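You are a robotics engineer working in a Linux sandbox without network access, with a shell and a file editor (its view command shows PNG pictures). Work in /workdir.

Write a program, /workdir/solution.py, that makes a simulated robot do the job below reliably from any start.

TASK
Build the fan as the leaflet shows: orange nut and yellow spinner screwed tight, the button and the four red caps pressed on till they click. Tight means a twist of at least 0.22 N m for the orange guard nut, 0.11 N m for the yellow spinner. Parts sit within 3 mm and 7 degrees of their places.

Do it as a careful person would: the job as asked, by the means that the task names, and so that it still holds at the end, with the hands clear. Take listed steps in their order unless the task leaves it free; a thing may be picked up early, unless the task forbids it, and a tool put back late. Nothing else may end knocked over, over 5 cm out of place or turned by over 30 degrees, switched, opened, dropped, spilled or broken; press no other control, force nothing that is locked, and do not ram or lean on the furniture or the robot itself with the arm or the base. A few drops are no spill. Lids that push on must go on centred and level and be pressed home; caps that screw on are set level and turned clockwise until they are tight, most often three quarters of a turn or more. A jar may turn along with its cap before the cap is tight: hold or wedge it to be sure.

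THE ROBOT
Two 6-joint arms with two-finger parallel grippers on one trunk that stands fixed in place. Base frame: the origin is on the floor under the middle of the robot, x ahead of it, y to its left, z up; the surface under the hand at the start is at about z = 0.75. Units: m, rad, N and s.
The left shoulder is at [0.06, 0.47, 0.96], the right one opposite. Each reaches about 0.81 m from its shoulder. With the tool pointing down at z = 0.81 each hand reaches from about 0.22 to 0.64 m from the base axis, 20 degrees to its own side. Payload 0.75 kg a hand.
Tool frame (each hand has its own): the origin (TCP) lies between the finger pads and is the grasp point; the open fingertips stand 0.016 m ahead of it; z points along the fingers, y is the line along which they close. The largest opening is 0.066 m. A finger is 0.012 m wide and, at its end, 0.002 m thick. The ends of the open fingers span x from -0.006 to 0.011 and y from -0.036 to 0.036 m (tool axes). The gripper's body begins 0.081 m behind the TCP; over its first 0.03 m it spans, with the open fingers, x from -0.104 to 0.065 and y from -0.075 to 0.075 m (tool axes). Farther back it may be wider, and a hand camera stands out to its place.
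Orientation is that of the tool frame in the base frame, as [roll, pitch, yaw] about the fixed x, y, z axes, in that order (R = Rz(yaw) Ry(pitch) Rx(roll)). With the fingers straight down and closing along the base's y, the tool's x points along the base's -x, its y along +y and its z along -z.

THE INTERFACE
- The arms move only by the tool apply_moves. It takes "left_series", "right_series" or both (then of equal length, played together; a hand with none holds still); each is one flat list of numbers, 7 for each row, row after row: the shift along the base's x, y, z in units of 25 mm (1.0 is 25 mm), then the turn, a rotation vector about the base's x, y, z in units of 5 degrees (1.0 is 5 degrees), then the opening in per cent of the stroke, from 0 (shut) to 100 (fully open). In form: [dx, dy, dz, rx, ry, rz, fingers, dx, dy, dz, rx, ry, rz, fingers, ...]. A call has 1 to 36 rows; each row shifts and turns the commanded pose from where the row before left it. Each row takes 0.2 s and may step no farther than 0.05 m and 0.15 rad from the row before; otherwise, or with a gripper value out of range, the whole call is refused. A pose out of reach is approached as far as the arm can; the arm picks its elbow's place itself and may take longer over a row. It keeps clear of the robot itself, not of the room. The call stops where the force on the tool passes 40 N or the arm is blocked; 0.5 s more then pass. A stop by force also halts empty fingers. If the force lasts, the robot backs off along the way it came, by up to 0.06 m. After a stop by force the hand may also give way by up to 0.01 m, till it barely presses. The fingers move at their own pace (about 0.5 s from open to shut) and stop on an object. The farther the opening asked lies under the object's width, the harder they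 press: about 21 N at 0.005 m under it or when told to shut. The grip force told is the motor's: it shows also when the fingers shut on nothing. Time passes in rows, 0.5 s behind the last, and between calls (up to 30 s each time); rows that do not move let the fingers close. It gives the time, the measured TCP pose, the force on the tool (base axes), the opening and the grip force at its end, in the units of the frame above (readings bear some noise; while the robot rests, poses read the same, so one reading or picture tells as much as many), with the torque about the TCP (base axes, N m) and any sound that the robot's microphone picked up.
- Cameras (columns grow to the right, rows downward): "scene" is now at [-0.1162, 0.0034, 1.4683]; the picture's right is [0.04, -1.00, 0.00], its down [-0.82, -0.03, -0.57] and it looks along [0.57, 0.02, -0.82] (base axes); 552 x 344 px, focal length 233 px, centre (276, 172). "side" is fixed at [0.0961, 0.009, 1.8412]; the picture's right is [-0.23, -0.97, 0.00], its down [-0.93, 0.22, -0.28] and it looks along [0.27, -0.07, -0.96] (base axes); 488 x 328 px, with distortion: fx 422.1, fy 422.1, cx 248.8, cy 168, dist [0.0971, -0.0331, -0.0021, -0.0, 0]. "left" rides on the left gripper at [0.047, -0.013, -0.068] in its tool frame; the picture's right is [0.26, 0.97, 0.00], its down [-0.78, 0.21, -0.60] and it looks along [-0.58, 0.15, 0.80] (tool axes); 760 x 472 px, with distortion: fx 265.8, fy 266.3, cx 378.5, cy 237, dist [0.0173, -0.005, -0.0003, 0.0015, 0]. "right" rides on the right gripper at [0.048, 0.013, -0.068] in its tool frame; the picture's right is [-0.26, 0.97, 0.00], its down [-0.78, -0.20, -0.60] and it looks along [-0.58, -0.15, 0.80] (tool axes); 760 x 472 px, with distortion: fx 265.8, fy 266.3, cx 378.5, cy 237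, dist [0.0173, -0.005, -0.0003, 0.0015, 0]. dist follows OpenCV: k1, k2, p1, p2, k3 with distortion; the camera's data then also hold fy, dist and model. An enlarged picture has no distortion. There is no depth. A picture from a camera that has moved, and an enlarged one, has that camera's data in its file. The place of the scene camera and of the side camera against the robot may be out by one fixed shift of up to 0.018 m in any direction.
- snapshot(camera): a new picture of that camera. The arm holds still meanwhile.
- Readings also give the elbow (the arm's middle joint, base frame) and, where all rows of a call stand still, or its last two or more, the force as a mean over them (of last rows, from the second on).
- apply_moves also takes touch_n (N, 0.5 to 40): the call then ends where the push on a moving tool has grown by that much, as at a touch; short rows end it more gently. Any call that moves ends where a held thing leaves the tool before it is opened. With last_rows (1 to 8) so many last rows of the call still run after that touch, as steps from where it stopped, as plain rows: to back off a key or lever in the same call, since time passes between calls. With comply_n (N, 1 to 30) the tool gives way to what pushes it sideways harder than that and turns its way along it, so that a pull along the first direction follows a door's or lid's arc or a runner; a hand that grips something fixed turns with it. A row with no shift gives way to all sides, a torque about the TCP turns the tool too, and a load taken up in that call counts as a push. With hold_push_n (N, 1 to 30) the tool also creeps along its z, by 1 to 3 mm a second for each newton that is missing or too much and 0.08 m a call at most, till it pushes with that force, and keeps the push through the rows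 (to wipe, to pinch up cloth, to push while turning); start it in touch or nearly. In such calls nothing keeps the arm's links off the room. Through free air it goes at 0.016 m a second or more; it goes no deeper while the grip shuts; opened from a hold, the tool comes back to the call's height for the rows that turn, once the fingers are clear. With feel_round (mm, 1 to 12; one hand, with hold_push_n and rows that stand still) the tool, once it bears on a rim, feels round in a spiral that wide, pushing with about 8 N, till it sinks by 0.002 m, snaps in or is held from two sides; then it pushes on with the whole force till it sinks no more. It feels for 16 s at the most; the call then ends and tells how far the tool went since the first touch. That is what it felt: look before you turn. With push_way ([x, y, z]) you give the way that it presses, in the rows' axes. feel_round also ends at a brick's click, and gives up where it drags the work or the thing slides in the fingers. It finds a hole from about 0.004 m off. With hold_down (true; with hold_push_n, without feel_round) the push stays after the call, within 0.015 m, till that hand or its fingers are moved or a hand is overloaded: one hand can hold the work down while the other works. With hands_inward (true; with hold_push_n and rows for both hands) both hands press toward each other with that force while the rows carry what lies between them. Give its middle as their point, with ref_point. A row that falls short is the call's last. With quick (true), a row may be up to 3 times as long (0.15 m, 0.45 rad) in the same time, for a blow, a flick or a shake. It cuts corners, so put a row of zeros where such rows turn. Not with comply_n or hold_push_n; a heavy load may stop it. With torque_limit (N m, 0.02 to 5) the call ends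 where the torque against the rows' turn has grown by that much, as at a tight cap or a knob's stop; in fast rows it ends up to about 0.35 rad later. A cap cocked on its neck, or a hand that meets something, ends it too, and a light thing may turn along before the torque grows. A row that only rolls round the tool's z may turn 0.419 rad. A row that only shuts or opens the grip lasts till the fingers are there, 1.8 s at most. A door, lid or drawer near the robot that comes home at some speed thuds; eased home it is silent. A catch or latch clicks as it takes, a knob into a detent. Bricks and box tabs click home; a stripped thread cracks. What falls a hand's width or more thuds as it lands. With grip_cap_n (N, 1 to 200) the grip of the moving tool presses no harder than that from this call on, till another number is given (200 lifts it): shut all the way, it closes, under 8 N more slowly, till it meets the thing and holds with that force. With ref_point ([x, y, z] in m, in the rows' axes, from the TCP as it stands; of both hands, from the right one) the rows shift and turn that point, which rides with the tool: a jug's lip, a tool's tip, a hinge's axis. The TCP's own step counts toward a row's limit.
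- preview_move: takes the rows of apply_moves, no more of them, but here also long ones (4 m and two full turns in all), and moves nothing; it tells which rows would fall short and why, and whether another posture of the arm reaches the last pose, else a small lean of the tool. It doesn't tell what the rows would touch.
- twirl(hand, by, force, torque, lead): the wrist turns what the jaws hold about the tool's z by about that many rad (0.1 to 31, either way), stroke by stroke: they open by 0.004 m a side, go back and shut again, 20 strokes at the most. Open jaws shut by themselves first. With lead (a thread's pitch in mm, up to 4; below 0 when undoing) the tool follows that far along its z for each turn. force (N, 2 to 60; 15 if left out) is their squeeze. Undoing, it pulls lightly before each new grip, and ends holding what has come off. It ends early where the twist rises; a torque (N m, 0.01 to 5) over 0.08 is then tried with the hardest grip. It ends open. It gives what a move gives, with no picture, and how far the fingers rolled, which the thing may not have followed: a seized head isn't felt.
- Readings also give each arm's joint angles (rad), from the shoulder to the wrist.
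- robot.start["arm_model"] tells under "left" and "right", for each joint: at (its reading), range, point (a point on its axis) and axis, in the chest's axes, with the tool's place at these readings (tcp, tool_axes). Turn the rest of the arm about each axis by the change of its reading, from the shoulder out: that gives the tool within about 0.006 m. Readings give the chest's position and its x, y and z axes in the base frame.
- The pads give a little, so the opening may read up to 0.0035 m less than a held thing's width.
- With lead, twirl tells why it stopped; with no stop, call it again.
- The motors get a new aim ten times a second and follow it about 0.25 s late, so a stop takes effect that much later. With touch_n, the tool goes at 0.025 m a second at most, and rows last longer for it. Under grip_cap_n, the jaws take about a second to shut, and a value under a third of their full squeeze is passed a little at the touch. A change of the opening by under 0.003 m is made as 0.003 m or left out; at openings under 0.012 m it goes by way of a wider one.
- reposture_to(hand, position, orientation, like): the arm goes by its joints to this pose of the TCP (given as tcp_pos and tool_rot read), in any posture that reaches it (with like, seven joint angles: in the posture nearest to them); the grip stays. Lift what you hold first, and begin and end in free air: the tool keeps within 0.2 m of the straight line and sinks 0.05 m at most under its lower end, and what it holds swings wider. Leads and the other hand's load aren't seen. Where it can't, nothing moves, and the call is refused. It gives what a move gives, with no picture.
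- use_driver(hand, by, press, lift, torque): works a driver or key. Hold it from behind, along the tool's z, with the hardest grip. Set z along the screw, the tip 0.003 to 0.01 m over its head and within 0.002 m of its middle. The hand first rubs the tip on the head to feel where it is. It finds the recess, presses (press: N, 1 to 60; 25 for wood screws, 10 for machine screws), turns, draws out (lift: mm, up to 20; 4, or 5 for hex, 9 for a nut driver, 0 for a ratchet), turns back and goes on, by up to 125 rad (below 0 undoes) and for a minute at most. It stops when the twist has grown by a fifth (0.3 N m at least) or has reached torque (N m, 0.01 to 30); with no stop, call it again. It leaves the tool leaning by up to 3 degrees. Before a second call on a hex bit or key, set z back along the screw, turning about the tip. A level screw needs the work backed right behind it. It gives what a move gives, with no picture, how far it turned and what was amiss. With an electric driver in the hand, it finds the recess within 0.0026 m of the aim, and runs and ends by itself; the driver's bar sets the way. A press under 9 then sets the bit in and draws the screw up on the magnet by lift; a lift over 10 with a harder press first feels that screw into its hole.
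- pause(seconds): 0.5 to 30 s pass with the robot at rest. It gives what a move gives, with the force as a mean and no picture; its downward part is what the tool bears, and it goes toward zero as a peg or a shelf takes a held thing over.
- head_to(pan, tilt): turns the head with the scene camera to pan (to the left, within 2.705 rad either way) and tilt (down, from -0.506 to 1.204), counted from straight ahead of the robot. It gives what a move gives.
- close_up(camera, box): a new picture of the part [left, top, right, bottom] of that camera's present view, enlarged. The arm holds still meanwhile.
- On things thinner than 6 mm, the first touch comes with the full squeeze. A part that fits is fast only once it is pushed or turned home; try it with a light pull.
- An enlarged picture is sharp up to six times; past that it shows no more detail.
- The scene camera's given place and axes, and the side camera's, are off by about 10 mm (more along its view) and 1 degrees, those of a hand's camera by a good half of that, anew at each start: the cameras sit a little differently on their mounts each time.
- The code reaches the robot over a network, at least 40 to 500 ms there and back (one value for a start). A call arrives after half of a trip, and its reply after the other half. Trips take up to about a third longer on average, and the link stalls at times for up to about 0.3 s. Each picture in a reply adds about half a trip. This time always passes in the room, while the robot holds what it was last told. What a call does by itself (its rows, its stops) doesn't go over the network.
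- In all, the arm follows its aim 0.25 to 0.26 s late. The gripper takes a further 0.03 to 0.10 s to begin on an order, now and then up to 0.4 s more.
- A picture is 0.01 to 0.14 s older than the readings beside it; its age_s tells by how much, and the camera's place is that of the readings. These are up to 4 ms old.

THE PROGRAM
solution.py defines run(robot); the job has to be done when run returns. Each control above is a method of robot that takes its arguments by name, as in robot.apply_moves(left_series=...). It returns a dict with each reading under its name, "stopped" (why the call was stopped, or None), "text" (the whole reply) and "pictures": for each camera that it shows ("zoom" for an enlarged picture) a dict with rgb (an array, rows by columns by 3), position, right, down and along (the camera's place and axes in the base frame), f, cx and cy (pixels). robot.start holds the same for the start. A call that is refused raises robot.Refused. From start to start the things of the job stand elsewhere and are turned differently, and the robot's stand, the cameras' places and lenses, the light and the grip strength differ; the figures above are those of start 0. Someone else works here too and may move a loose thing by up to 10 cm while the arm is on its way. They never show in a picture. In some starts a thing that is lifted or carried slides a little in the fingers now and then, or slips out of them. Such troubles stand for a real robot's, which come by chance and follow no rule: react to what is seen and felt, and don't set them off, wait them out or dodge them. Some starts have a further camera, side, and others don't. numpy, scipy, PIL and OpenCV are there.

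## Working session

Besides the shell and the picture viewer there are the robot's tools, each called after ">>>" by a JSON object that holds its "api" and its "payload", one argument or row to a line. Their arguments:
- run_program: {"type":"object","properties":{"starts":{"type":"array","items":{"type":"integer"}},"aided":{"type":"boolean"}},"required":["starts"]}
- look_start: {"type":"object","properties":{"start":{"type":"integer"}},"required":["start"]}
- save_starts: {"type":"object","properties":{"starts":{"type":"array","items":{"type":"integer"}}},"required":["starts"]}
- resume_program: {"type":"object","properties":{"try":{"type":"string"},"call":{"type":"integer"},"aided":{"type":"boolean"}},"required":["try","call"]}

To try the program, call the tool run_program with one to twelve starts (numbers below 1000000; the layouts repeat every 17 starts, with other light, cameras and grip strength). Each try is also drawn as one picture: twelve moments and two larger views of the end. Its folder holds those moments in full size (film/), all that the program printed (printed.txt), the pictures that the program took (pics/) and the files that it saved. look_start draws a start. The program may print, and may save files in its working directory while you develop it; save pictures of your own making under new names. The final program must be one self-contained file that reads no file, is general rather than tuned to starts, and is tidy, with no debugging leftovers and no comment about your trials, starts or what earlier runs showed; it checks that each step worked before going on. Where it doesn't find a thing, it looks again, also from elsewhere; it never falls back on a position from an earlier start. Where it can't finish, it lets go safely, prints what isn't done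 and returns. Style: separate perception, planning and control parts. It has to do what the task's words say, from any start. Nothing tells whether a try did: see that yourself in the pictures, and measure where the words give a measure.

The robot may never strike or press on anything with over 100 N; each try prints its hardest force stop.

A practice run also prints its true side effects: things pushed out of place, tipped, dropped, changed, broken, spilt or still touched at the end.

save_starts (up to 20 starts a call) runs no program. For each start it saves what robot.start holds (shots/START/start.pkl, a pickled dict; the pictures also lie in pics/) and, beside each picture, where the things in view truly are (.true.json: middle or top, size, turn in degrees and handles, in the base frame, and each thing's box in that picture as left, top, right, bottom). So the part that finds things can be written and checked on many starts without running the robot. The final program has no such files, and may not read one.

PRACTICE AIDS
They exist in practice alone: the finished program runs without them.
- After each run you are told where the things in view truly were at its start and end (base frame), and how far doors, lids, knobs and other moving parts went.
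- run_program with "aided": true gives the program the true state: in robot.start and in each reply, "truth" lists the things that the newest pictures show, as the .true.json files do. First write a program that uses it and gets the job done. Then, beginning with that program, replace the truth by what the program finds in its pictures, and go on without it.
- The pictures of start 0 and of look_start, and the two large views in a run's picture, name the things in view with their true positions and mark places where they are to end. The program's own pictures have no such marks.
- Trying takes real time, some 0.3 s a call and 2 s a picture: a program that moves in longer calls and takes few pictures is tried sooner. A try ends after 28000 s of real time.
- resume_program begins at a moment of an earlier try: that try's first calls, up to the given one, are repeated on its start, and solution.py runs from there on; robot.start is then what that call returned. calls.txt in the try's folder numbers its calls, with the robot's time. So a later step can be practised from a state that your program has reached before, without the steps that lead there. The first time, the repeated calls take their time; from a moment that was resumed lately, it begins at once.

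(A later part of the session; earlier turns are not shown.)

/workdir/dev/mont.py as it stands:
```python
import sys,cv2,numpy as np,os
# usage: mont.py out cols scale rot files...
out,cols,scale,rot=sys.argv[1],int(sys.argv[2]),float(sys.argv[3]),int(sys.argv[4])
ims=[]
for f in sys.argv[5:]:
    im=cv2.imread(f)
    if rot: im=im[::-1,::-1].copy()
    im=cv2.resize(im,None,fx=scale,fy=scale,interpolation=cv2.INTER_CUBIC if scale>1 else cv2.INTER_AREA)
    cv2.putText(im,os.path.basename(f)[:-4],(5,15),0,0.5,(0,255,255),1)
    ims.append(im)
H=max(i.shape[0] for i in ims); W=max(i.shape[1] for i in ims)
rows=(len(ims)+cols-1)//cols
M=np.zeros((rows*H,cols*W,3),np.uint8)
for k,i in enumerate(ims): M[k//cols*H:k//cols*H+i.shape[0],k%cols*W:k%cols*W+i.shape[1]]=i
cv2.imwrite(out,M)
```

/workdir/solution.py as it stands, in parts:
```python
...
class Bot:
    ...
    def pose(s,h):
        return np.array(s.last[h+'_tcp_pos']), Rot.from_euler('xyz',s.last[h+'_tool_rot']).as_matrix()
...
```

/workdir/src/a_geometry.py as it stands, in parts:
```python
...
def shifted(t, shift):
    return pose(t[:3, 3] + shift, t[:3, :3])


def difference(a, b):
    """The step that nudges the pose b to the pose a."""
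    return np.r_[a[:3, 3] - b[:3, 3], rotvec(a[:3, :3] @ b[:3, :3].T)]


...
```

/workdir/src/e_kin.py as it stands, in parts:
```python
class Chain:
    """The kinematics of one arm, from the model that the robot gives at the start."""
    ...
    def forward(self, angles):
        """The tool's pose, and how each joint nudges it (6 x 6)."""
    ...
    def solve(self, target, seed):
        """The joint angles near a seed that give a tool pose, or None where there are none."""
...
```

```bash
cd /workdir; cat > dev/e7.py <<'EOF'
import pickle
np.set_printoptions(precision=2, suppress=True, linewidth=200)
def readpose(r,h): return pose(r[h+'_tcp_pos'],Rotation.from_euler('xyz',r[h+'_tool_rot']).as_matrix())
DOWN = np.array([[-1.,0,0],[0,1,0],[0,0,-1]])
def run(robot):
    log=[]
    class A:
        def __init__(s,h):
            s.h=h; s.ch=Chain(robot.start,h); s.T=readpose(robot.start,h); s.r=robot.start; s.op=100
            s.c=s.q()
        def q(s): return s.ch.solve(readpose(s.r,s.h),np.array(s.r[s.h+'_joint angles'])[s.ch.MOVING])
        def play(s,cs,**k):
            rows=[]
            for c in cs:
                T=s.ch.forward(c)[0]; d=difference(T,s.T); s.T=T; s.c=c
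                rows+=list(d[:3]/.025)+list(d[3:]/DEG/5)+[s.op]
            s.r=robot.apply_moves(**{s.h+'_series':[float(x) for x in rows]},**k); log.append(('apply_moves',dict(c=s.c,h=s.h),s.r))
        def go(s,T,n=20):
            c=s.ch.solve(T,s.c); s.play([s.c+(c-s.c)*k/n for k in range(1,n+1)]+[c]*2)
    L,R=A('left'),A('right')
    L.go(pose([0.3,0.33,1.05],DOWN)); R.go(pose([0.42,-0.15,0.95],DOWN))
    c0=R.c.copy()
    amp=np.array([.02,.02,.02,.05,.04,.05])
    for k in list(range(1,9))+list(range(7,-9,-1))+list(range(-7,9)):
        R.play([c0+amp*k/8]); print('H',k,(R.c-R.q())*1000,R.r['right_ft_force'],R.r['right_torque'])
    for t in (1,3,10):
        R.r=robot.pause(seconds=t); print('P',t,(R.c-R.q())*1000)
    for rep,per in ((0,1),(1,2),(2,3),(3,2)):
        R.play([c0+amp*(-1)**rep]*2)
        n=34
        R.play([c0+amp*0.8*(1-i/n)*(-1)**(i//per) for i in range(n)]+[c0]); print('D',per,(R.c-R.q())*1000,R.r['time_s'])
    if robot.start['time_s']==0 and abs(robot.start['left_tcp_pos'][1]-0.0411)<1e-3:
      for a,o in ((R,L),(L,R)):
        sg=1 if a is L else -1
        o.go(pose([0.3,-sg*0.33,1.05],DOWN))
        a.go(pose([0.45,sg*0.2,0.98],rot([0,-0.8,0])@DOWN))
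        for op in (100,60,25,0):
            a.op=op; a.play([a.c]*5)
            log.append(('snapshot',dict(camera=a.h),robot.snapshot(camera=a.h)))
            log.append(('close_up',dict(camera=a.h),robot.close_up(camera=a.h,box=[220,130,540,330])))
        a.op=100
    pickle.dump((robot.start,log),open('log.pkl','wb'))
EOF
cat src/a_* src/e_kin.py dev/e7.py > solution.py
```

```text
(no output)
```

>>> {"api": "run_program", "payload": {
  "starts": [16,3],
  "aided": true
}}

```text
start 16: the program crashed; ended at 72 s after 47 calls; force stops 0; side effects: none; picture: runs/011_start16/film.png
truly, at the start (base frame, m): fan foot with motor middle [0.456, 0.011, 0.835], turned -90.0 degrees; rear guard middle [0.5, 0.31, 0.785], turned -90.0 degrees; blue propeller middle [0.37, 0.165, 0.771], turned -90.0 degrees; front guard middle [0.539, -0.327, 0.785], turned -7.0 degrees; black push button middle [0.328, -0.014, 0.766], turned 74.0 degrees; orange guard nut middle [0.607, -0.137, 0.763], turned 80.0 degrees; yellow spinner middle [0.35, -0.153, 0.768], turned 159.0 degrees; red guard cap middle [0.313, 0.028, 0.766], turned 91.0 degrees; red guard cap middle [0.387, -0.426, 0.759], turned 113.0 degrees; red guard cap middle [0.376, -0.272, 0.766], turned -94.0 degrees; red guard cap middle [0.306, -0.22, 0.766], turned -36.0 degrees; fan parts board middle [0.445, 0.01, 0.754], turned -90.0 degrees; desk fan leaflet middle [0.753, -0.025, 0.883], turned -90.0 degrees
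truly, at the end (base frame, m): fan foot with motor middle [0.456, 0.011, 0.835], turned -90.0 degrees; rear guard middle [0.5, 0.31, 0.785], turned -90.0 degrees; blue propeller middle [0.37, 0.165, 0.771], turned -90.0 degrees; front guard middle [0.539, -0.327, 0.785], turned -7.0 degrees; black push button middle [0.328, -0.014, 0.766], turned 74.0 degrees; orange guard nut middle [0.607, -0.137, 0.763], turned 80.0 degrees; yellow spinner middle [0.35, -0.153, 0.768], turned 159.0 degrees; red guard cap middle [0.313, 0.028, 0.766], turned 91.0 degrees; red guard cap middle [0.387, -0.426, 0.759], turned 113.0 degrees; red guard cap middle [0.376, -0.272, 0.766], turned -94.0 degrees; red guard cap middle [0.306, -0.22, 0.766], turned -36.0 degrees; fan parts board middle [0.445, 0.01, 0.754], turned -90.0 degrees; desk fan leaflet middle [0.753, -0.025, 0.883], turned -90.0 degrees
14, -0.05, -0.1]
H -7 [ -1.11 -10.09 -24.71  -5.39  12.85   5.63] [2.8, 4.2, -1.8] [-0.03, -0.04, -0.05]
H -6 [  2.14  -8.   -20.22  -2.41   8.55   9.41] [0.5, 0.3, -3.8] [0.01, -0.12, 0.11]
H -5 [  4.55  -5.62 -17.12   1.18  12.6    7.16] [5.6, 3.6, -0.5] [0.0, -0.13, 0.13]
H -4 [  6.94  -3.01 -18.25  -0.55  15.92   8.89] [9.2, 7.1, 1.4] [-0.11, 0.01, 0.13]
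H -3 [  6.36  -0.69 -17.6    1.65  14.57   6.83] [3.8, 3.2, -0.6] [0.02, -0.14, 0.09]
H -2 [  5.88   2.61 -16.24   0.54  14.23   8.56] [6.0, 3.3, 1.6] [0.02, -0.15, 0.13]
H -1 [  8.02   5.68 -16.57  -4.85  15.58   5.66] [4.5, 3.4, 1.2] [0.04, -0.09, 0.13]
H 0 [  5.19   8.11 -14.9    0.13   9.34   6.77] [-0.1, -1.1, 1.4] [0.01, -0.14, 0.1]
H 1 [  6.01   8.9  -10.31   0.98   7.99   5.12] [2.1, 1.8, 3.4] [-0.04, -0.09, 0.13]
H 2 [  5.17  11.97 -18.65   2.85  13.7    9.88] [1.0, -0.4, 2.4] [-0.01, -0.07, 0.09]
H 3 [  6.23  12.03 -15.85  -3.49  10.44   7.94] [-2.3, -3.3, 1.9] [0.0, -0.13, 0.12]
H 4 [  7.31  14.29 -21.66  -0.06  15.64   4.48] [3.7, 2.4, 2.2] [-0.09, 0.0, 0.12]
H 5 [  5.59  17.4  -20.7    1.2   16.56   7.41] [-0.1, -1.5, 2.2] [0.05, -0.13, 0.13]
H 6 [  6.58  10.71 -17.8   -0.23   5.72   4.89] [-3.9, -5.0, 1.0] [0.03, -0.13, 0.1]
H 7 [  7.09  13.05 -21.52  -0.49  13.48  10.51] [-0.7, -2.1, 1.0] [0.02, -0.12, 0.12]
H 8 [  5.91  15.7  -20.57   1.38  16.84   4.93] [-0.4, -1.0, 0.6] [0.03, -0.12, 0.11]
P 1 [  5.47  13.73 -18.49   1.39  13.93   4.51]
P 3 [  5.22  14.78 -22.31   0.65  16.     4.53]
P 10 [  3.13  12.85 -23.4    1.38  15.5    4.51]
Traceback (most recent call last):
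  File "solution.py", line 167, in run
    R.play([c0+amp*0.8*(1-i/n)*(-1)**(i//per) for i in range(n)]+[c0]); print('D',per,(R.c-R.q())*1000,R.r['time_s'])
    ~~~~~~^^^^^^^^^^^^^^^^^^^^^^^^^^^^^^^^^^^^^^^^^^^^^^^^^^^^^^^^^^^^
  File "solution.py", line 153, in play
    s.r=robot.apply_moves(**{s.h+'_series':[float(x) for x in rows]},**k); log.append(('apply_moves',dict(c=s.c,h=s.h),s.r))
        ~~~~~~~~~~~~~~~~~^^^^^^^^^^^^^^^^^^^^^^^^^^^^^^^^^^^^^^^^^^^^^^^^
Refused: row 2 steps farther than a row can; nothing moved

start 3: the program crashed; ended at 60 s after 47 calls; force stops 0; side effects: none; picture: runs/011_start3/film.png
truly, at the start (base frame, m): fan foot with motor middle [0.504, 0.065, 0.835], turned -90.0 degrees; rear guard middle [0.548, 0.363, 0.785], turned -90.0 degrees; blue propeller middle [0.418, 0.218, 0.771], turned -90.0 degrees; front guard middle [0.572, -0.278, 0.785], turned 94.0 degrees; black push button middle [0.355, 0.096, 0.766], turned -53.0 degrees; orange guard nut middle [0.626, -0.086, 0.764], turned -125.0 degrees; yellow spinner middle [0.375, -0.058, 0.768], turned -64.0 degrees; red guard cap middle [0.329, -0.35, 0.759], turned -158.0 degrees; red guard cap middle [0.355, -0.191, 0.766], turned -153.0 degrees; red guard cap middle [0.441, -0.319, 0.766], turned 178.0 degrees; red guard cap middle [0.398, -0.313, 0.766], turned 8.0 degrees; fan parts board middle [0.494, 0.063, 0.754], turned -90.0 degrees
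truly, at the end (base frame, m): fan foot with motor middle [0.504, 0.065, 0.835], turned -90.0 degrees; rear guard middle [0.548, 0.363, 0.785], turned -90.0 degrees; blue propeller middle [0.418, 0.218, 0.771], turned -90.0 degrees; front guard middle [0.572, -0.278, 0.785], turned 94.0 degrees; black push button middle [0.355, 0.096, 0.766], turned -53.0 degrees; orange guard nut middle [0.626, -0.086, 0.764], turned -125.0 degrees; yellow spinner middle [0.375, -0.058, 0.768], turned -64.0 degrees; red guard cap middle [0.329, -0.35, 0.759], turned -158.0 degrees; red guard cap middle [0.355, -0.191, 0.766], turned -153.0 degrees; red guard cap middle [0.441, -0.319, 0.766], turned 178.0 degrees; red guard cap middle [0.398, -0.313, 0.766], turned 8.0 degrees; fan parts board middle [0.494, 0.063, 0.754], turned -90.0 degrees
 [0.02, 0.09, -0.09]
H -7 [  2.72  -9.02 -20.02  -7.91   9.01   8.21] [3.4, 2.7, -3.2] [0.02, -0.09, 0.07]
H -6 [  4.74  -5.63 -16.09  -2.29   7.07   7.2 ] [6.1, 4.2, -0.5] [0.07, -0.14, 0.09]
H -5 [  7.07  -2.12 -15.63  -4.27   9.35  12.95] [6.2, 4.2, -0.3] [-0.02, -0.11, 0.05]
H -4 [  9.67   0.61 -15.9   -7.13  10.07  11.07] [9.2, 6.5, 1.7] [-0.11, 0.04, 0.06]
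H -3 [  5.38   2.63 -12.68  -4.55   2.28   9.19] [-1.4, -1.5, -1.5] [0.0, -0.11, 0.09]
H -2 [  7.15   5.81 -11.59  -6.98   8.65  14.36] [5.8, 3.3, 2.5] [-0.02, -0.05, 0.06]
H -1 [  4.52   7.73 -11.45  -3.52   9.91   5.93] [5.8, 4.3, 2.7] [-0.11, 0.05, 0.11]
H 0 [  5.7   10.5  -12.7   -2.49  10.95  11.77] [3.8, 3.2, 2.4] [0.03, -0.14, 0.07]
H 1 [ 7.26 11.99 -9.26 -3.48  6.39  9.12] [-0.4, -1.3, 2.8] [0.05, -0.1, 0.05]
H 2 [  7.18  14.85 -12.89  -6.93   9.69   6.5 ] [-0.4, -0.6, 2.1] [0.02, -0.08, 0.03]
H 3 [  8.15  16.83 -19.57  -6.65  13.53  11.4 ] [-2.8, -2.0, 0.7] [-0.01, -0.14, 0.1]
H 4 [  8.29  14.32 -15.4   -4.88   6.96   8.11] [-3.2, -4.1, 0.5] [0.02, -0.13, 0.11]
H 5 [  6.39  15.79 -13.72  -1.63  11.08   8.52] [0.8, -1.5, 2.3] [0.04, -0.11, 0.08]
H 6 [  8.95  17.69 -16.23  -7.61  13.77  13.02] [1.5, 0.8, 3.9] [0.03, -0.08, 0.07]
H 7 [  9.91  16.5  -13.    -4.34   9.32   8.38] [-0.2, -1.4, 2.5] [0.0, -0.13, 0.12]
H 8 [  9.39  10.42 -10.28  -3.72   0.18  11.08] [-2.8, -4.2, 0.9] [-0.01, -0.07, 0.1]
P 1 [  9.1   10.37 -10.54  -3.75   0.51  10.81]
P 3 [  8.51  10.18 -11.25  -3.8    1.44  10.28]
P 10 [  6.89   7.9  -10.39  -3.89   0.11   8.79]
Traceback (most recent call last):
  File "solution.py", line 167, in run
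    R.play([c0+amp*0.8*(1-i/n)*(-1)**(i//per) for i in range(n)]+[c0]); print('D',per,(R.c-R.q())*1000,R.r['time_s'])
    ~~~~~~^^^^^^^^^^^^^^^^^^^^^^^^^^^^^^^^^^^^^^^^^^^^^^^^^^^^^^^^^^^^
  File "solution.py", line 153, in play
    s.r=robot.apply_moves(**{s.h+'_series':[float(x) for x in rows]},**k); log.append(('apply_moves',dict(c=s.c,h=s.h),s.r))
        ~~~~~~~~~~~~~~~~~^^^^^^^^^^^^^^^^^^^^^^^^^^^^^^^^^^^^^^^^^^^^^^^^
Refused: row 2 steps farther than a row can; nothing moved
```

```bash
cd /workdir; ls -d runs/*|tail -2; cat runs/*09_start16/printed.txt | cut -c1-100| awk 'NR%2==0 || NR>40'
```

```text
runs/011_start16
runs/011_start3cat: 'runs/*09_start16/printed.txt': No such file or directory
```

```bash
cd /workdir; head -41 runs/011_start16/printed.txt | cut -c1-100
```

```text
H 1 [ -1.97  13.21 -25.86   0.96   8.5    1.22] [-7.3, -5.0, -1.0] [-0.01, -0.13, -0.07]
H 2 [  1.1   13.83 -22.02   2.76  15.27   3.85] [1.1, 0.9, 2.2] [-0.17, 0.04, 0.11]
H 3 [  3.23  14.14 -21.35  -1.26  10.47   4.63] [-4.3, -3.8, -1.0] [0.03, -0.12, 0.11]
H 4 [  5.19  12.8  -17.53   1.4   11.67   3.04] [-1.3, -2.3, 1.0] [0.03, -0.12, 0.11]
H 5 [  4.91  15.46 -19.51   2.63  18.74   8.5 ] [2.5, 0.9, 3.8] [-0.02, -0.11, 0.1]
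H 6 [  6.79  17.77 -21.98  -1.26  18.99   7.06] [2.2, 0.8, 3.0] [-0.08, -0.03, 0.11]
H 7 [  6.96  10.7  -18.12  -0.9    9.92   3.45] [-3.0, -4.5, 0.9] [0.04, -0.13, 0.12]
H 8 [  4.51  13.55 -16.82   1.48  12.4    5.47] [-1.1, -2.2, 1.5] [0.04, -0.15, 0.11]
H 7 [  1.77   9.87 -19.17  -4.15  13.41  -1.12] [3.4, 2.8, 2.3] [-0.02, 0.11, 0.03]
H 6 [ -0.54   7.81 -23.22  -2.91   9.39  -3.39] [0.9, 1.2, 1.1] [-0.01, 0.13, -0.13]
H 5 [ -2.16   6.3  -27.    -3.14   8.83  -4.84] [-0.9, -2.0, -0.9] [-0.04, 0.11, -0.14]
H 4 [ -3.29   3.44 -27.76  -5.9    3.61  -1.4 ] [-6.1, -4.2, -2.8] [-0.03, 0.11, -0.14]
H 3 [ -2.54  -0.28 -28.67  -6.73  12.46  -5.54] [2.0, 2.2, -0.9] [-0.09, 0.04, -0.08]
H 2 [ -4.6   -2.1  -30.37  -4.08   8.95  -5.07] [-3.8, -3.3, -2.4] [0.06, 0.01, -0.1]
H 1 [ -4.92  -3.65 -30.98  -3.97  13.26  -0.52] [1.5, 2.8, -2.8] [-0.01, 0.12, -0.11]
H 0 [ -3.3   -5.86 -33.2   -7.37  10.62  -3.23] [-0.6, 0.0, -2.8] [0.0, 0.14, -0.14]
H -1 [ -3.61  -9.7  -27.23  -5.84   5.27  -0.72] [-2.7, -0.5, -5.3] [0.07, -0.01, -0.1]
H -2 [ -4.46 -10.8  -26.12  -6.2    4.86  -6.56] [-1.6, -1.1, -4.3] [0.06, 0.04, -0.1]
H -3 [ -4.01 -12.34 -27.15  -5.56   3.67  -2.28] [-0.7, 0.4, -3.2] [-0.07, 0.14, -0.14]
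H -4 [ -1.5  -12.16 -27.29  -7.97   8.89  -4.35] [1.5, 2.0, -3.8] [-0.01, 0.15, -0.05]
H -5 [ -4.15 -12.63 -29.54  -6.18   8.13  -3.44] [-0.4, 0.5, -4.5] [0.02, 0.07, -0.14]
H -6 [ -2.57 -14.53 -24.76  -7.8    5.84  -2.45] [2.1, 2.6, -4.3] [-0.05, 0.17, -0.15]
H -7 [ -3.94 -11.58 -28.81  -6.1    9.99  -4.21] [2.2, 2.3, -3.8] [0.02, 0.11, -0.14]
H -8 [ -3.44 -13.26 -26.81  -8.3    5.49  -1.2 ] [-2.1, 0.2, -5.2] [0.14, -0.05, -0.1]
H -7 [ -1.11 -10.09 -24.71  -5.39  12.85   5.63] [2.8, 4.2, -1.8] [-0.03, -0.04, -0.05]
H -6 [  2.14  -8.   -20.22  -2.41   8.55   9.41] [0.5, 0.3, -3.8] [0.01, -0.12, 0.11]
H -5 [  4.55  -5.62 -17.12   1.18  12.6    7.16] [5.6, 3.6, -0.5] [0.0, -0.13, 0.13]
H -4 [  6.94  -3.01 -18.25  -0.55  15.92   8.89] [9.2, 7.1, 1.4] [-0.11, 0.01, 0.13]
H -3 [  6.36  -0.69 -17.6    1.65  14.57   6.83] [3.8, 3.2, -0.6] [0.02, -0.14, 0.09]
H -2 [  5.88   2.61 -16.24   0.54  14.23   8.56] [6.0, 3.3, 1.6] [0.02, -0.15, 0.13]
H -1 [  8.02   5.68 -16.57  -4.85  15.58   5.66] [4.5, 3.4, 1.2] [0.04, -0.09, 0.13]
H 0 [  5.19   8.11 -14.9    0.13   9.34   6.77] [-0.1, -1.1, 1.4] [0.01, -0.14, 0.1]
H 1 [  6.01   8.9  -10.31   0.98   7.99   5.12] [2.1, 1.8, 3.4] [-0.04, -0.09, 0.13]
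H 2 [  5.17  11.97 -18.65   2.85  13.7    9.88] [1.0, -0.4, 2.4] [-0.01, -0.07, 0.09]
H 3 [  6.23  12.03 -15.85  -3.49  10.44   7.94] [-2.3, -3.3, 1.9] [0.0, -0.13, 0.12]
H 4 [  7.31  14.29 -21.66  -0.06  15.64   4.48] [3.7, 2.4, 2.2] [-0.09, 0.0, 0.12]
H 5 [  5.59  17.4  -20.7    1.2   16.56   7.41] [-0.1, -1.5, 2.2] [0.05, -0.13, 0.13]
H 6 [  6.58  10.71 -17.8   -0.23   5.72   4.89] [-3.9, -5.0, 1.0] [0.03, -0.13, 0.1]
H 7 [  7.09  13.05 -21.52  -0.49  13.48  10.51] [-0.7, -2.1, 1.0] [0.02, -0.12, 0.12]
H 8 [  5.91  15.7  -20.57   1.38  16.84   4.93] [-0.4, -1.0, 0.6] [0.03, -0.12, 0.11]
P 1 [  5.47  13.73 -18.49   1.39  13.93   4.51]
```

```bash
cd /workdir; python3 - <<'EOF'
s=open('dev/e7.py').read()
a=s.index("    amp=np.array"); b=s.index("    if robot.start['time_s']")
s=s[:a]+'''    def rep(tag,c=None): 
        d=difference(readpose(R.r,'right'),R.ch.forward(c0 if c is None else c)[0])
        print(tag,(R.c-R.q())*1000,d[:3]*1000,d[3:]/DEG,R.r['right_ft_force'],R.r['right_torque'])
    d=np.array([.005,.0135,.005,.0035,.003,.005])
    for k,(per,g) in enumerate(((1,3),(1,3),(2,2),(2,2),(2,1.5),(2,1.5),(3,1.5),(3,1.5))):
        R.play([c0+2*d*np.random.default_rng(k).choice([-1,1],6)]*2)
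        n=34
        R.play([c0+d*g*(1-i/n)*(-1)**(i//per) for i in range(n)]+[c0]); rep(f'D{per} {g}')
    for j in (4,1):
        for k in range(1,13):
            c=c0.copy(); c[j]+=k*0.003; R.play([c]); rep(f'S{j} {k}')
        R.play([c0]*2)
    T0=R.ch.forward(c0)[0]
    for k in range(4):
        R.go(shifted(T0,[0,0,.03]),5); R.go(shifted(T0,[0,0,.01]),5); rep('mid'); R.go(T0,5); rep('end')
'''+s[b:]
open('dev/e8.py','w').write(s)
EOF
cat src/a_* src/e_kin.py dev/e8.py > solution.py
```

```text
(no output)
```

>>> {"api": "run_program", "payload": {
  "starts": [16]
}}

```text
start 16: the program crashed; ended at 12 s after 4 calls; force stops 0; side effects: none; picture: runs/012_start16/film.png
truly, at the start (base frame, m): fan foot with motor middle [0.456, 0.011, 0.835], turned -90.0 degrees; rear guard middle [0.5, 0.31, 0.785], turned -90.0 degrees; blue propeller middle [0.37, 0.165, 0.771], turned -90.0 degrees; front guard middle [0.539, -0.327, 0.785], turned -7.0 degrees; black push button middle [0.328, -0.014, 0.766], turned 74.0 degrees; orange guard nut middle [0.607, -0.137, 0.763], turned 80.0 degrees; yellow spinner middle [0.35, -0.153, 0.768], turned 159.0 degrees; red guard cap middle [0.313, 0.028, 0.766], turned 91.0 degrees; red guard cap middle [0.387, -0.426, 0.759], turned 113.0 degrees; red guard cap middle [0.376, -0.272, 0.766], turned -94.0 degrees; red guard cap middle [0.306, -0.22, 0.766], turned -36.0 degrees; fan parts board middle [0.445, 0.01, 0.754], turned -90.0 degrees; desk fan leaflet middle [0.753, -0.025, 0.883], turned -90.0 degrees
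truly, at the end (base frame, m): fan foot with motor middle [0.456, 0.011, 0.835], turned -90.0 degrees; rear guard middle [0.5, 0.31, 0.785], turned -90.0 degrees; blue propeller middle [0.37, 0.165, 0.771], turned -90.0 degrees; front guard middle [0.539, -0.327, 0.785], turned -7.0 degrees; black push button middle [0.328, -0.014, 0.766], turned 74.0 degrees; orange guard nut middle [0.607, -0.137, 0.763], turned 80.0 degrees; yellow spinner middle [0.35, -0.153, 0.768], turned 159.0 degrees; red guard cap middle [0.313, 0.028, 0.766], turned 91.0 degrees; red guard cap middle [0.387, -0.426, 0.759], turned 113.0 degrees; red guard cap middle [0.376, -0.272, 0.766], turned -94.0 degrees; red guard cap middle [0.306, -0.22, 0.766], turned -36.0 degrees; fan parts board middle [0.445, 0.01, 0.754], turned -90.0 degrees; desk fan leaflet middle [0.753, -0.025, 0.883], turned -90.0 degrees
Traceback (most recent call last):
  File "solution.py", line 166, in run
    R.play([c0+d*g*(1-i/n)*(-1)**(i//per) for i in range(n)]+[c0]); rep(f'D{per} {g}')
    ~~~~~~^^^^^^^^^^^^^^^^^^^^^^^^^^^^^^^^^^^^^^^^^^^^^^^^^^^^^^^^
  File "solution.py", line 153, in play
    s.r=robot.apply_moves(**{s.h+'_series':[float(x) for x in rows]},**k); log.append(('apply_moves',dict(c=s.c,h=s.h),s.r))
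        ~~~~~~~~~~~~~~~~~^^^^^^^^^^^^^^^^^^^^^^^^^^^^^^^^^^^^^^^^^^^^^^^^
Refused: row 2 steps farther than a row can; nothing moved
```

```bash
cd /workdir; R=$(ls -d runs/*|tail -1); head -18 $R/printed.txt; Z=($R/pics/*zoom.png); python3 dev/mont.py tmp/m.png 4 0.65 0 ${Z[@]}
```

```text
Traceback (most recent call last):
  File "solution.py", line 166, in run
    R.play([c0+d*g*(1-i/n)*(-1)**(i//per) for i in range(n)]+[c0]); rep(f'D{per} {g}')
    ~~~~~~^^^^^^^^^^^^^^^^^^^^^^^^^^^^^^^^^^^^^^^^^^^^^^^^^^^^^^^^
  File "solution.py", line 153, in play
    s.r=robot.apply_moves(**{s.h+'_series':[float(x) for x in rows]},**k); log.append(('apply_moves',dict(c=s.c,h=s.h),s.r))
        ~~~~~~~~~~~~~~~~~^^^^^^^^^^^^^^^^^^^^^^^^^^^^^^^^^^^^^^^^^^^^^^^^
Refused: row 2 steps farther than a row can; nothing moved[ WARN:0@0.007] global loadsave.cpp:275 findDecoder imread_('runs/012_start16/pics/*zoom.png'): can't open/read file: check file path/integrity
Traceback (most recent call last):
  File "/workdir/dev/mont.py", line 8, in <module>
    im=cv2.resize(im,None,fx=scale,fy=scale,interpolation=cv2.INTER_CUBIC if scale>1 else cv2.INTER_AREA)
cv2.error: OpenCV(4.12.0) /io/opencv/modules/imgproc/src/resize.cpp:4208: error: (-215:Assertion failed) !ssize.empty() in function 'resize'
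```

View /workdir/tmp/m.png

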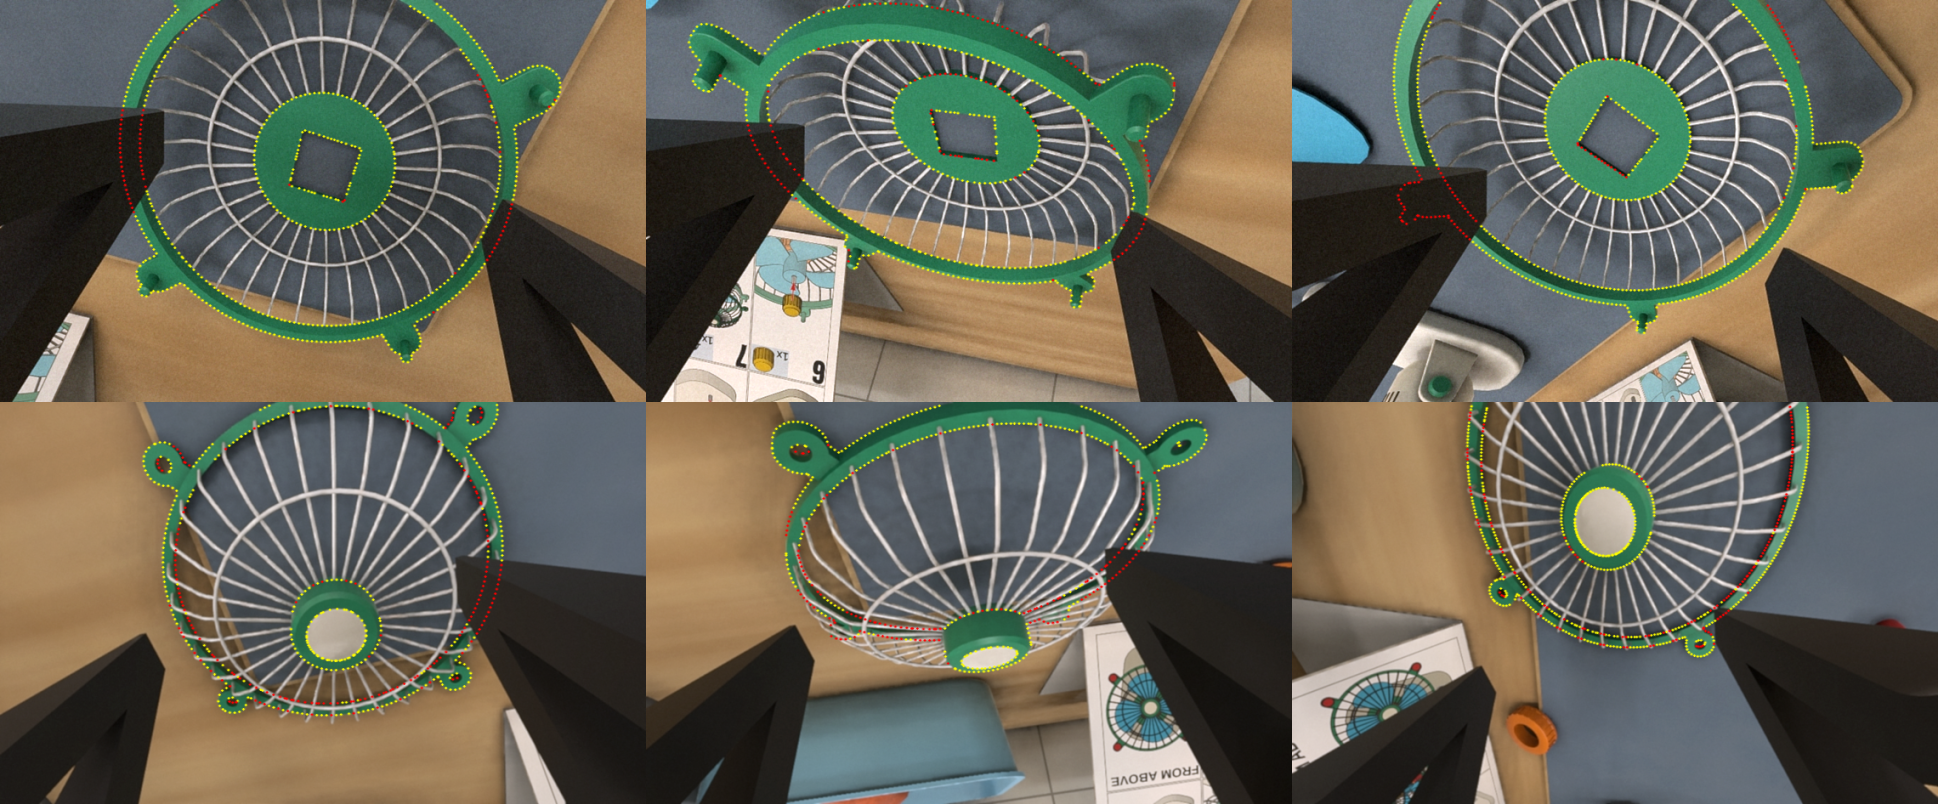

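```bash
cd /workdir; sed -i 's/((1,3),(1,3),(2,2),(2,2),(2,1.5),(2,1.5),(3,1.5),(3,1.5))/((1,2),(1,2),(2,2),(2,2),(2,1.5),(2,1.5),(3,1.5),(3,1.5))/' dev/e8.py; cat src/a_* src/e_kin.py dev/e8.py > solution.py; rm tmp/m.png
```

```text
(no output)
```

>>> {"api": "run_program", "payload": {
  "starts": [16],
  "aided": true
}}

```text
start 16: the program ran to its end; ended at 186 s after 84 calls; force stops 0; side effects: none; picture: runs/013_start16/film.png
truly, at the start (base frame, m): fan foot with motor middle [0.456, 0.011, 0.835], turned -90.0 degrees; rear guard middle [0.5, 0.31, 0.785], turned -90.0 degrees; blue propeller middle [0.37, 0.165, 0.771], turned -90.0 degrees; front guard middle [0.539, -0.327, 0.785], turned -7.0 degrees; black push button middle [0.328, -0.014, 0.766], turned 74.0 degrees; orange guard nut middle [0.607, -0.137, 0.763], turned 80.0 degrees; yellow spinner middle [0.35, -0.153, 0.768], turned 159.0 degrees; red guard cap middle [0.313, 0.028, 0.766], turned 91.0 degrees; red guard cap middle [0.387, -0.426, 0.759], turned 113.0 degrees; red guard cap middle [0.376, -0.272, 0.766], turned -94.0 degrees; red guard cap middle [0.306, -0.22, 0.766], turned -36.0 degrees; fan parts board middle [0.445, 0.01, 0.754], turned -90.0 degrees; desk fan leaflet middle [0.753, -0.025, 0.883], turned -90.0 degrees
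truly, at the end (base frame, m): fan foot with motor middle [0.456, 0.011, 0.835], turned -90.0 degrees; rear guard middle [0.5, 0.31, 0.785], turned -90.0 degrees; blue propeller middle [0.37, 0.165, 0.771], turned -90.0 degrees; front guard middle [0.539, -0.327, 0.785], turned -7.0 degrees; black push button middle [0.328, -0.014, 0.766], turned 74.0 degrees; orange guard nut middle [0.607, -0.137, 0.763], turned 80.0 degrees; yellow spinner middle [0.35, -0.153, 0.768], turned 159.0 degrees; red guard cap middle [0.313, 0.028, 0.766], turned 91.0 degrees; red guard cap middle [0.387, -0.426, 0.759], turned 113.0 degrees; red guard cap middle [0.376, -0.272, 0.766], turned -94.0 degrees; red guard cap middle [0.306, -0.22, 0.766], turned -36.0 degrees; fan parts board middle [0.445, 0.01, 0.754], turned -90.0 degrees; desk fan leaflet middle [0.753, -0.025, 0.883], turned -90.0 degrees; clothes peg middle [0.511, -0.679, 0.86], turned -89.0 degrees
-3.89   9.87   2.99] [-7.3 -5.6 -6.5] [-1.58  2.12  0.12] [-4.1, -3.2, -1.2] [0.01, 0.12, -0.01]
S1 1 [  0.43  -0.75 -15.93  -2.15  14.87   4.45] [-1.  -0.6 -6.5] [-0.09  0.29  0.21] [2.8, 2.9, 1.8] [-0.02, 0.14, 0.02]
S1 2 [  0.49   2.26 -16.28  -2.47  18.16   4.57] [-0.6 -0.2 -6.6] [0.03 0.17 0.21] [3.6, 1.7, 2.2] [-0.05, 0.1, 0.03]
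S1 3 [  0.43   5.1  -16.37  -2.15  15.46   4.45] [-1.  -0.6 -6.7] [-0.09  0.29  0.21] [-3.1, -2.0, 0.8] [0.06, -0.03, 0.0]
S1 4 [  0.41   7.46 -15.99  -2.15  15.73   4.43] [-0.9 -0.5 -6.9] [-0.09  0.29  0.21] [-1.3, -0.2, 2.4] [-0.04, 0.08, 0.0]
S1 5 [ -0.83   7.84 -15.1   -0.63  16.14   2.9 ] [-0.9 -0.1 -7.9] [-0.21  0.29  0.21] [-2.4, -3.1, 0.3] [0.12, -0.07, -0.02]
S1 6 [ -0.08  11.01 -17.77  -1.97  17.14   3.93] [-1.2 -0.5 -8.6] [-0.21  0.4   0.21] [-1.9, -1.9, 2.0] [-0.02, 0.09, -0.06]
S1 7 [ -0.06   8.5  -16.63  -5.1   13.52   2.59] [ -2.   -0.4 -10.9] [-0.38  0.86  0.09] [-4.4, -3.3, 0.2] [0.04, -0.09, -0.08]
S1 8 [  0.34   3.71 -15.86  -5.91  10.58   3.26] [ -2.4  -0.8 -14.4] [-0.72  1.32  0.1 ] [-7.4, -6.4, -1.2] [0.09, -0.04, -0.05]
S1 9 [ -0.1    6.44 -15.72  -4.57  12.21   2.54] [ -2.1  -0.6 -14.5] [-0.72  1.2   0.1 ] [-3.4, -3.4, 1.2] [-0.02, 0.08, -0.04]
S1 10 [  0.54   5.91 -15.08  -6.49  11.43   3.62] [ -2.2  -0.6 -16. ] [-0.78  1.43  0.1 ] [-5.4, -4.6, -0.4] [0.1, -0.04, 0.0]
S1 11 [  0.35   6.72 -15.57  -5.65  12.05   3.3 ] [ -2.2  -0.7 -17.2] [-0.89  1.49  0.1 ] [-5.8, -4.4, -0.1] [0.03, 0.05, -0.06]
S1 12 [  0.03   8.43 -14.77  -4.31  14.03   2.7 ] [ -1.7  -0.4 -17.6] [-0.89  1.37  0.1 ] [-0.4, -0.7, 2.3] [0.0, 0.09, -0.03]
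mid [-0.79 -8.44 -5.51 -2.9   9.8   3.26] [-0.2  1.1  4.3] [-0.03  0.29  0.21] [6.7, 6.3, 2.0] [-0.07, 0.13, 0.0]
end [-0.28 -2.29 -5.75 -2.74 10.42  1.82] [ 0.   0.9 -2.8] [0.21 0.   0.09] [4.2, 4.0, 2.3] [-0.04, 0.16, 0.0]
mid [ 0.33 -7.4  -8.55 -4.47 11.84  4.64] [-0.3  0.7  3.9] [0.03 0.34 0.21] [6.7, 6.8, 2.3] [-0.04, 0.09, -0.02]
end [-0.23 -1.11 -9.38 -2.74 12.87  1.88] [-0.3  0.6 -3.3] [0.21 0.   0.09] [4.0, 4.0, 2.3] [-0.02, 0.12, 0.02]
mid [-0.4  -6.52 -3.9  -2.55  9.97  3.59] [0.3 1.2 5.7] [0.09 0.11 0.21] [4.6, 5.0, 1.7] [-0.04, 0.09, -0.02]
end [-0.37 -0.29 -8.   -2.74 10.67  1.74] [-0.4  0.6 -2.5] [0.21 0.   0.09] [4.2, 4.4, 2.3] [-0.09, 0.08, -0.01]
mid [ 0.04 -6.54 -5.22 -3.89  9.81  4.24] [0.  1.  5.3] [0.09 0.23 0.21] [5.8, 4.8, 2.5] [-0.05, 0.08, -0.02]
end [ 0.34 -0.34 -3.87 -3.59  8.65  2.59] [ 0.2  0.9 -1.3] [ 0.32 -0.06  0.09] [2.7, 3.5, 2.4] [-0.08, 0.07, -0.03]
```

```bash
cd /workdir; R=$(ls -d runs/*|tail -1); head -18 $R/printed.txt; Z=($R/pics/*zoom.png); python3 dev/mont.py tmp/m.png 4 0.65 0 ${Z[@]}
```

```text
D1 2 [ -1.04   0.12 -25.03  -3.85  12.22   1.34] [-3.8 -1.7 -7.3] [-0.32  0.69  0.09] [0.6, 0.8, -1.1] [0.01, 0.06, -0.05]
D1 2 [  2.38   0.97 -24.38  -3.17  11.46   1.44] [-2.6 -3.  -6.7] [-0.32  0.63 -0.09] [-0.1, 0.0, -1.3] [-0.13, 0.02, 0.01]
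D2 2 [ -1.08  -0.16 -18.78  -2.54   7.76  -2.16] [-3.1 -1.4 -5.6] [-0.32  0.57 -0.09] [-1.1, -0.7, -1.5] [0.12, -0.08, 0.0]
D2 2 [ -0.27  -3.2  -18.24  -3.1    8.1   -0.04] [-2.8 -1.5 -6.9] [-0.38  0.69 -0.02] [1.4, 0.6, -1.0] [-0.03, 0.12, 0.0]
D2 1.5 [ -0.24  -1.41 -17.41  -3.34   9.69   2.  ] [-2.4 -1.1 -5.8] [-0.21  0.52  0.09] [1.2, 1.3, -0.2] [-0.1, 0.01, -0.02]
D2 1.5 [ -0.82  -0.78 -15.73  -3.19   4.58  -0.6 ] [-3.  -1.3 -5. ] [-0.32  0.63 -0.02] [-2.1, -1.4, -0.9] [-0.02, 0.11, -0.05]
D3 1.5 [ -1.63  -4.62 -17.27  -1.77  10.04  -1.66] [-2.6 -0.8 -7.3] [-0.38  0.57 -0.02] [-2.8, -3.1, -1.8] [0.11, -0.09, -0.02]
D3 1.5 [ -0.78  -5.64 -17.6    0.9   15.79   2.66] [-1.2 -0.8 -7.9] [-0.32  0.29  0.21] [4.5, 4.3, 0.7] [0.0, 0.09, 0.06]
S4 1 [ -0.22  -6.14 -16.48  -0.26  13.84   3.46] [-1.7 -1.3 -7.8] [-0.44  0.51  0.21] [2.4, 1.2, -0.5] [0.15, -0.04, 0.07]
S4 2 [ -0.37  -6.59 -16.75  -0.27  17.57   3.31] [-1.7 -1.2 -8.1] [-0.44  0.51  0.21] [3.2, 2.1, -1.0] [0.11, 0.0, 0.02]
S4 3 [ -0.48  -5.25 -18.63  -0.18  19.69   3.2 ] [-2.2 -1.6 -8. ] [-0.49  0.57  0.21] [2.4, 1.7, -0.8] [0.11, -0.05, 0.07]
S4 4 [ -0.29  -3.86 -20.23  -0.18  22.9    3.39] [-2.4 -1.9 -7.8] [-0.49  0.57  0.21] [2.2, 2.6, -1.0] [0.09, -0.04, 0.03]
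S4 5 [  0.12  -4.54 -18.59  -3.8   13.39   2.57] [-4.3 -2.9 -7.6] [-0.78  1.2   0.1 ] [-0.7, 0.3, -1.0] [0.02, -0.09, -0.03]
S4 6 [  0.12  -4.46 -18.37  -3.8   16.1    2.57] [-4.3 -2.9 -7.5] [-0.78  1.2   0.1 ] [0.0, -0.2, -2.0] [-0.01, -0.15, -0.02]
S4 7 [  0.69  -4.97 -17.28  -4.94  14.19   3.38] [-4.8 -3.4 -7.4] [-0.89  1.43  0.1 ] [-2.5, -3.0, -2.0] [0.14, -0.05, -0.03]
S4 8 [  0.14  -3.82 -18.79  -3.62  19.05   2.58] [-4.8 -3.4 -7.3] [-0.89  1.32  0.1 ] [1.2, 0.5, -1.2] [0.06, 0.01, 0.01]
S4 9 [  0.09  -5.42 -16.58  -3.44  18.61   2.52] [-4.9 -3.5 -7.4] [-1.01  1.43  0.1 ] [3.4, 2.4, 0.6] [0.14, -0.02, -0.02]
S4 10 [  0.24  -5.18 -16.97  -3.44  21.76   2.68] [-4.9 -3.6 -7.4] [-1.01  1.43  0.1 ] [3.8, 2.0, 0.1] [0.14, -0.04, 0.02]
```

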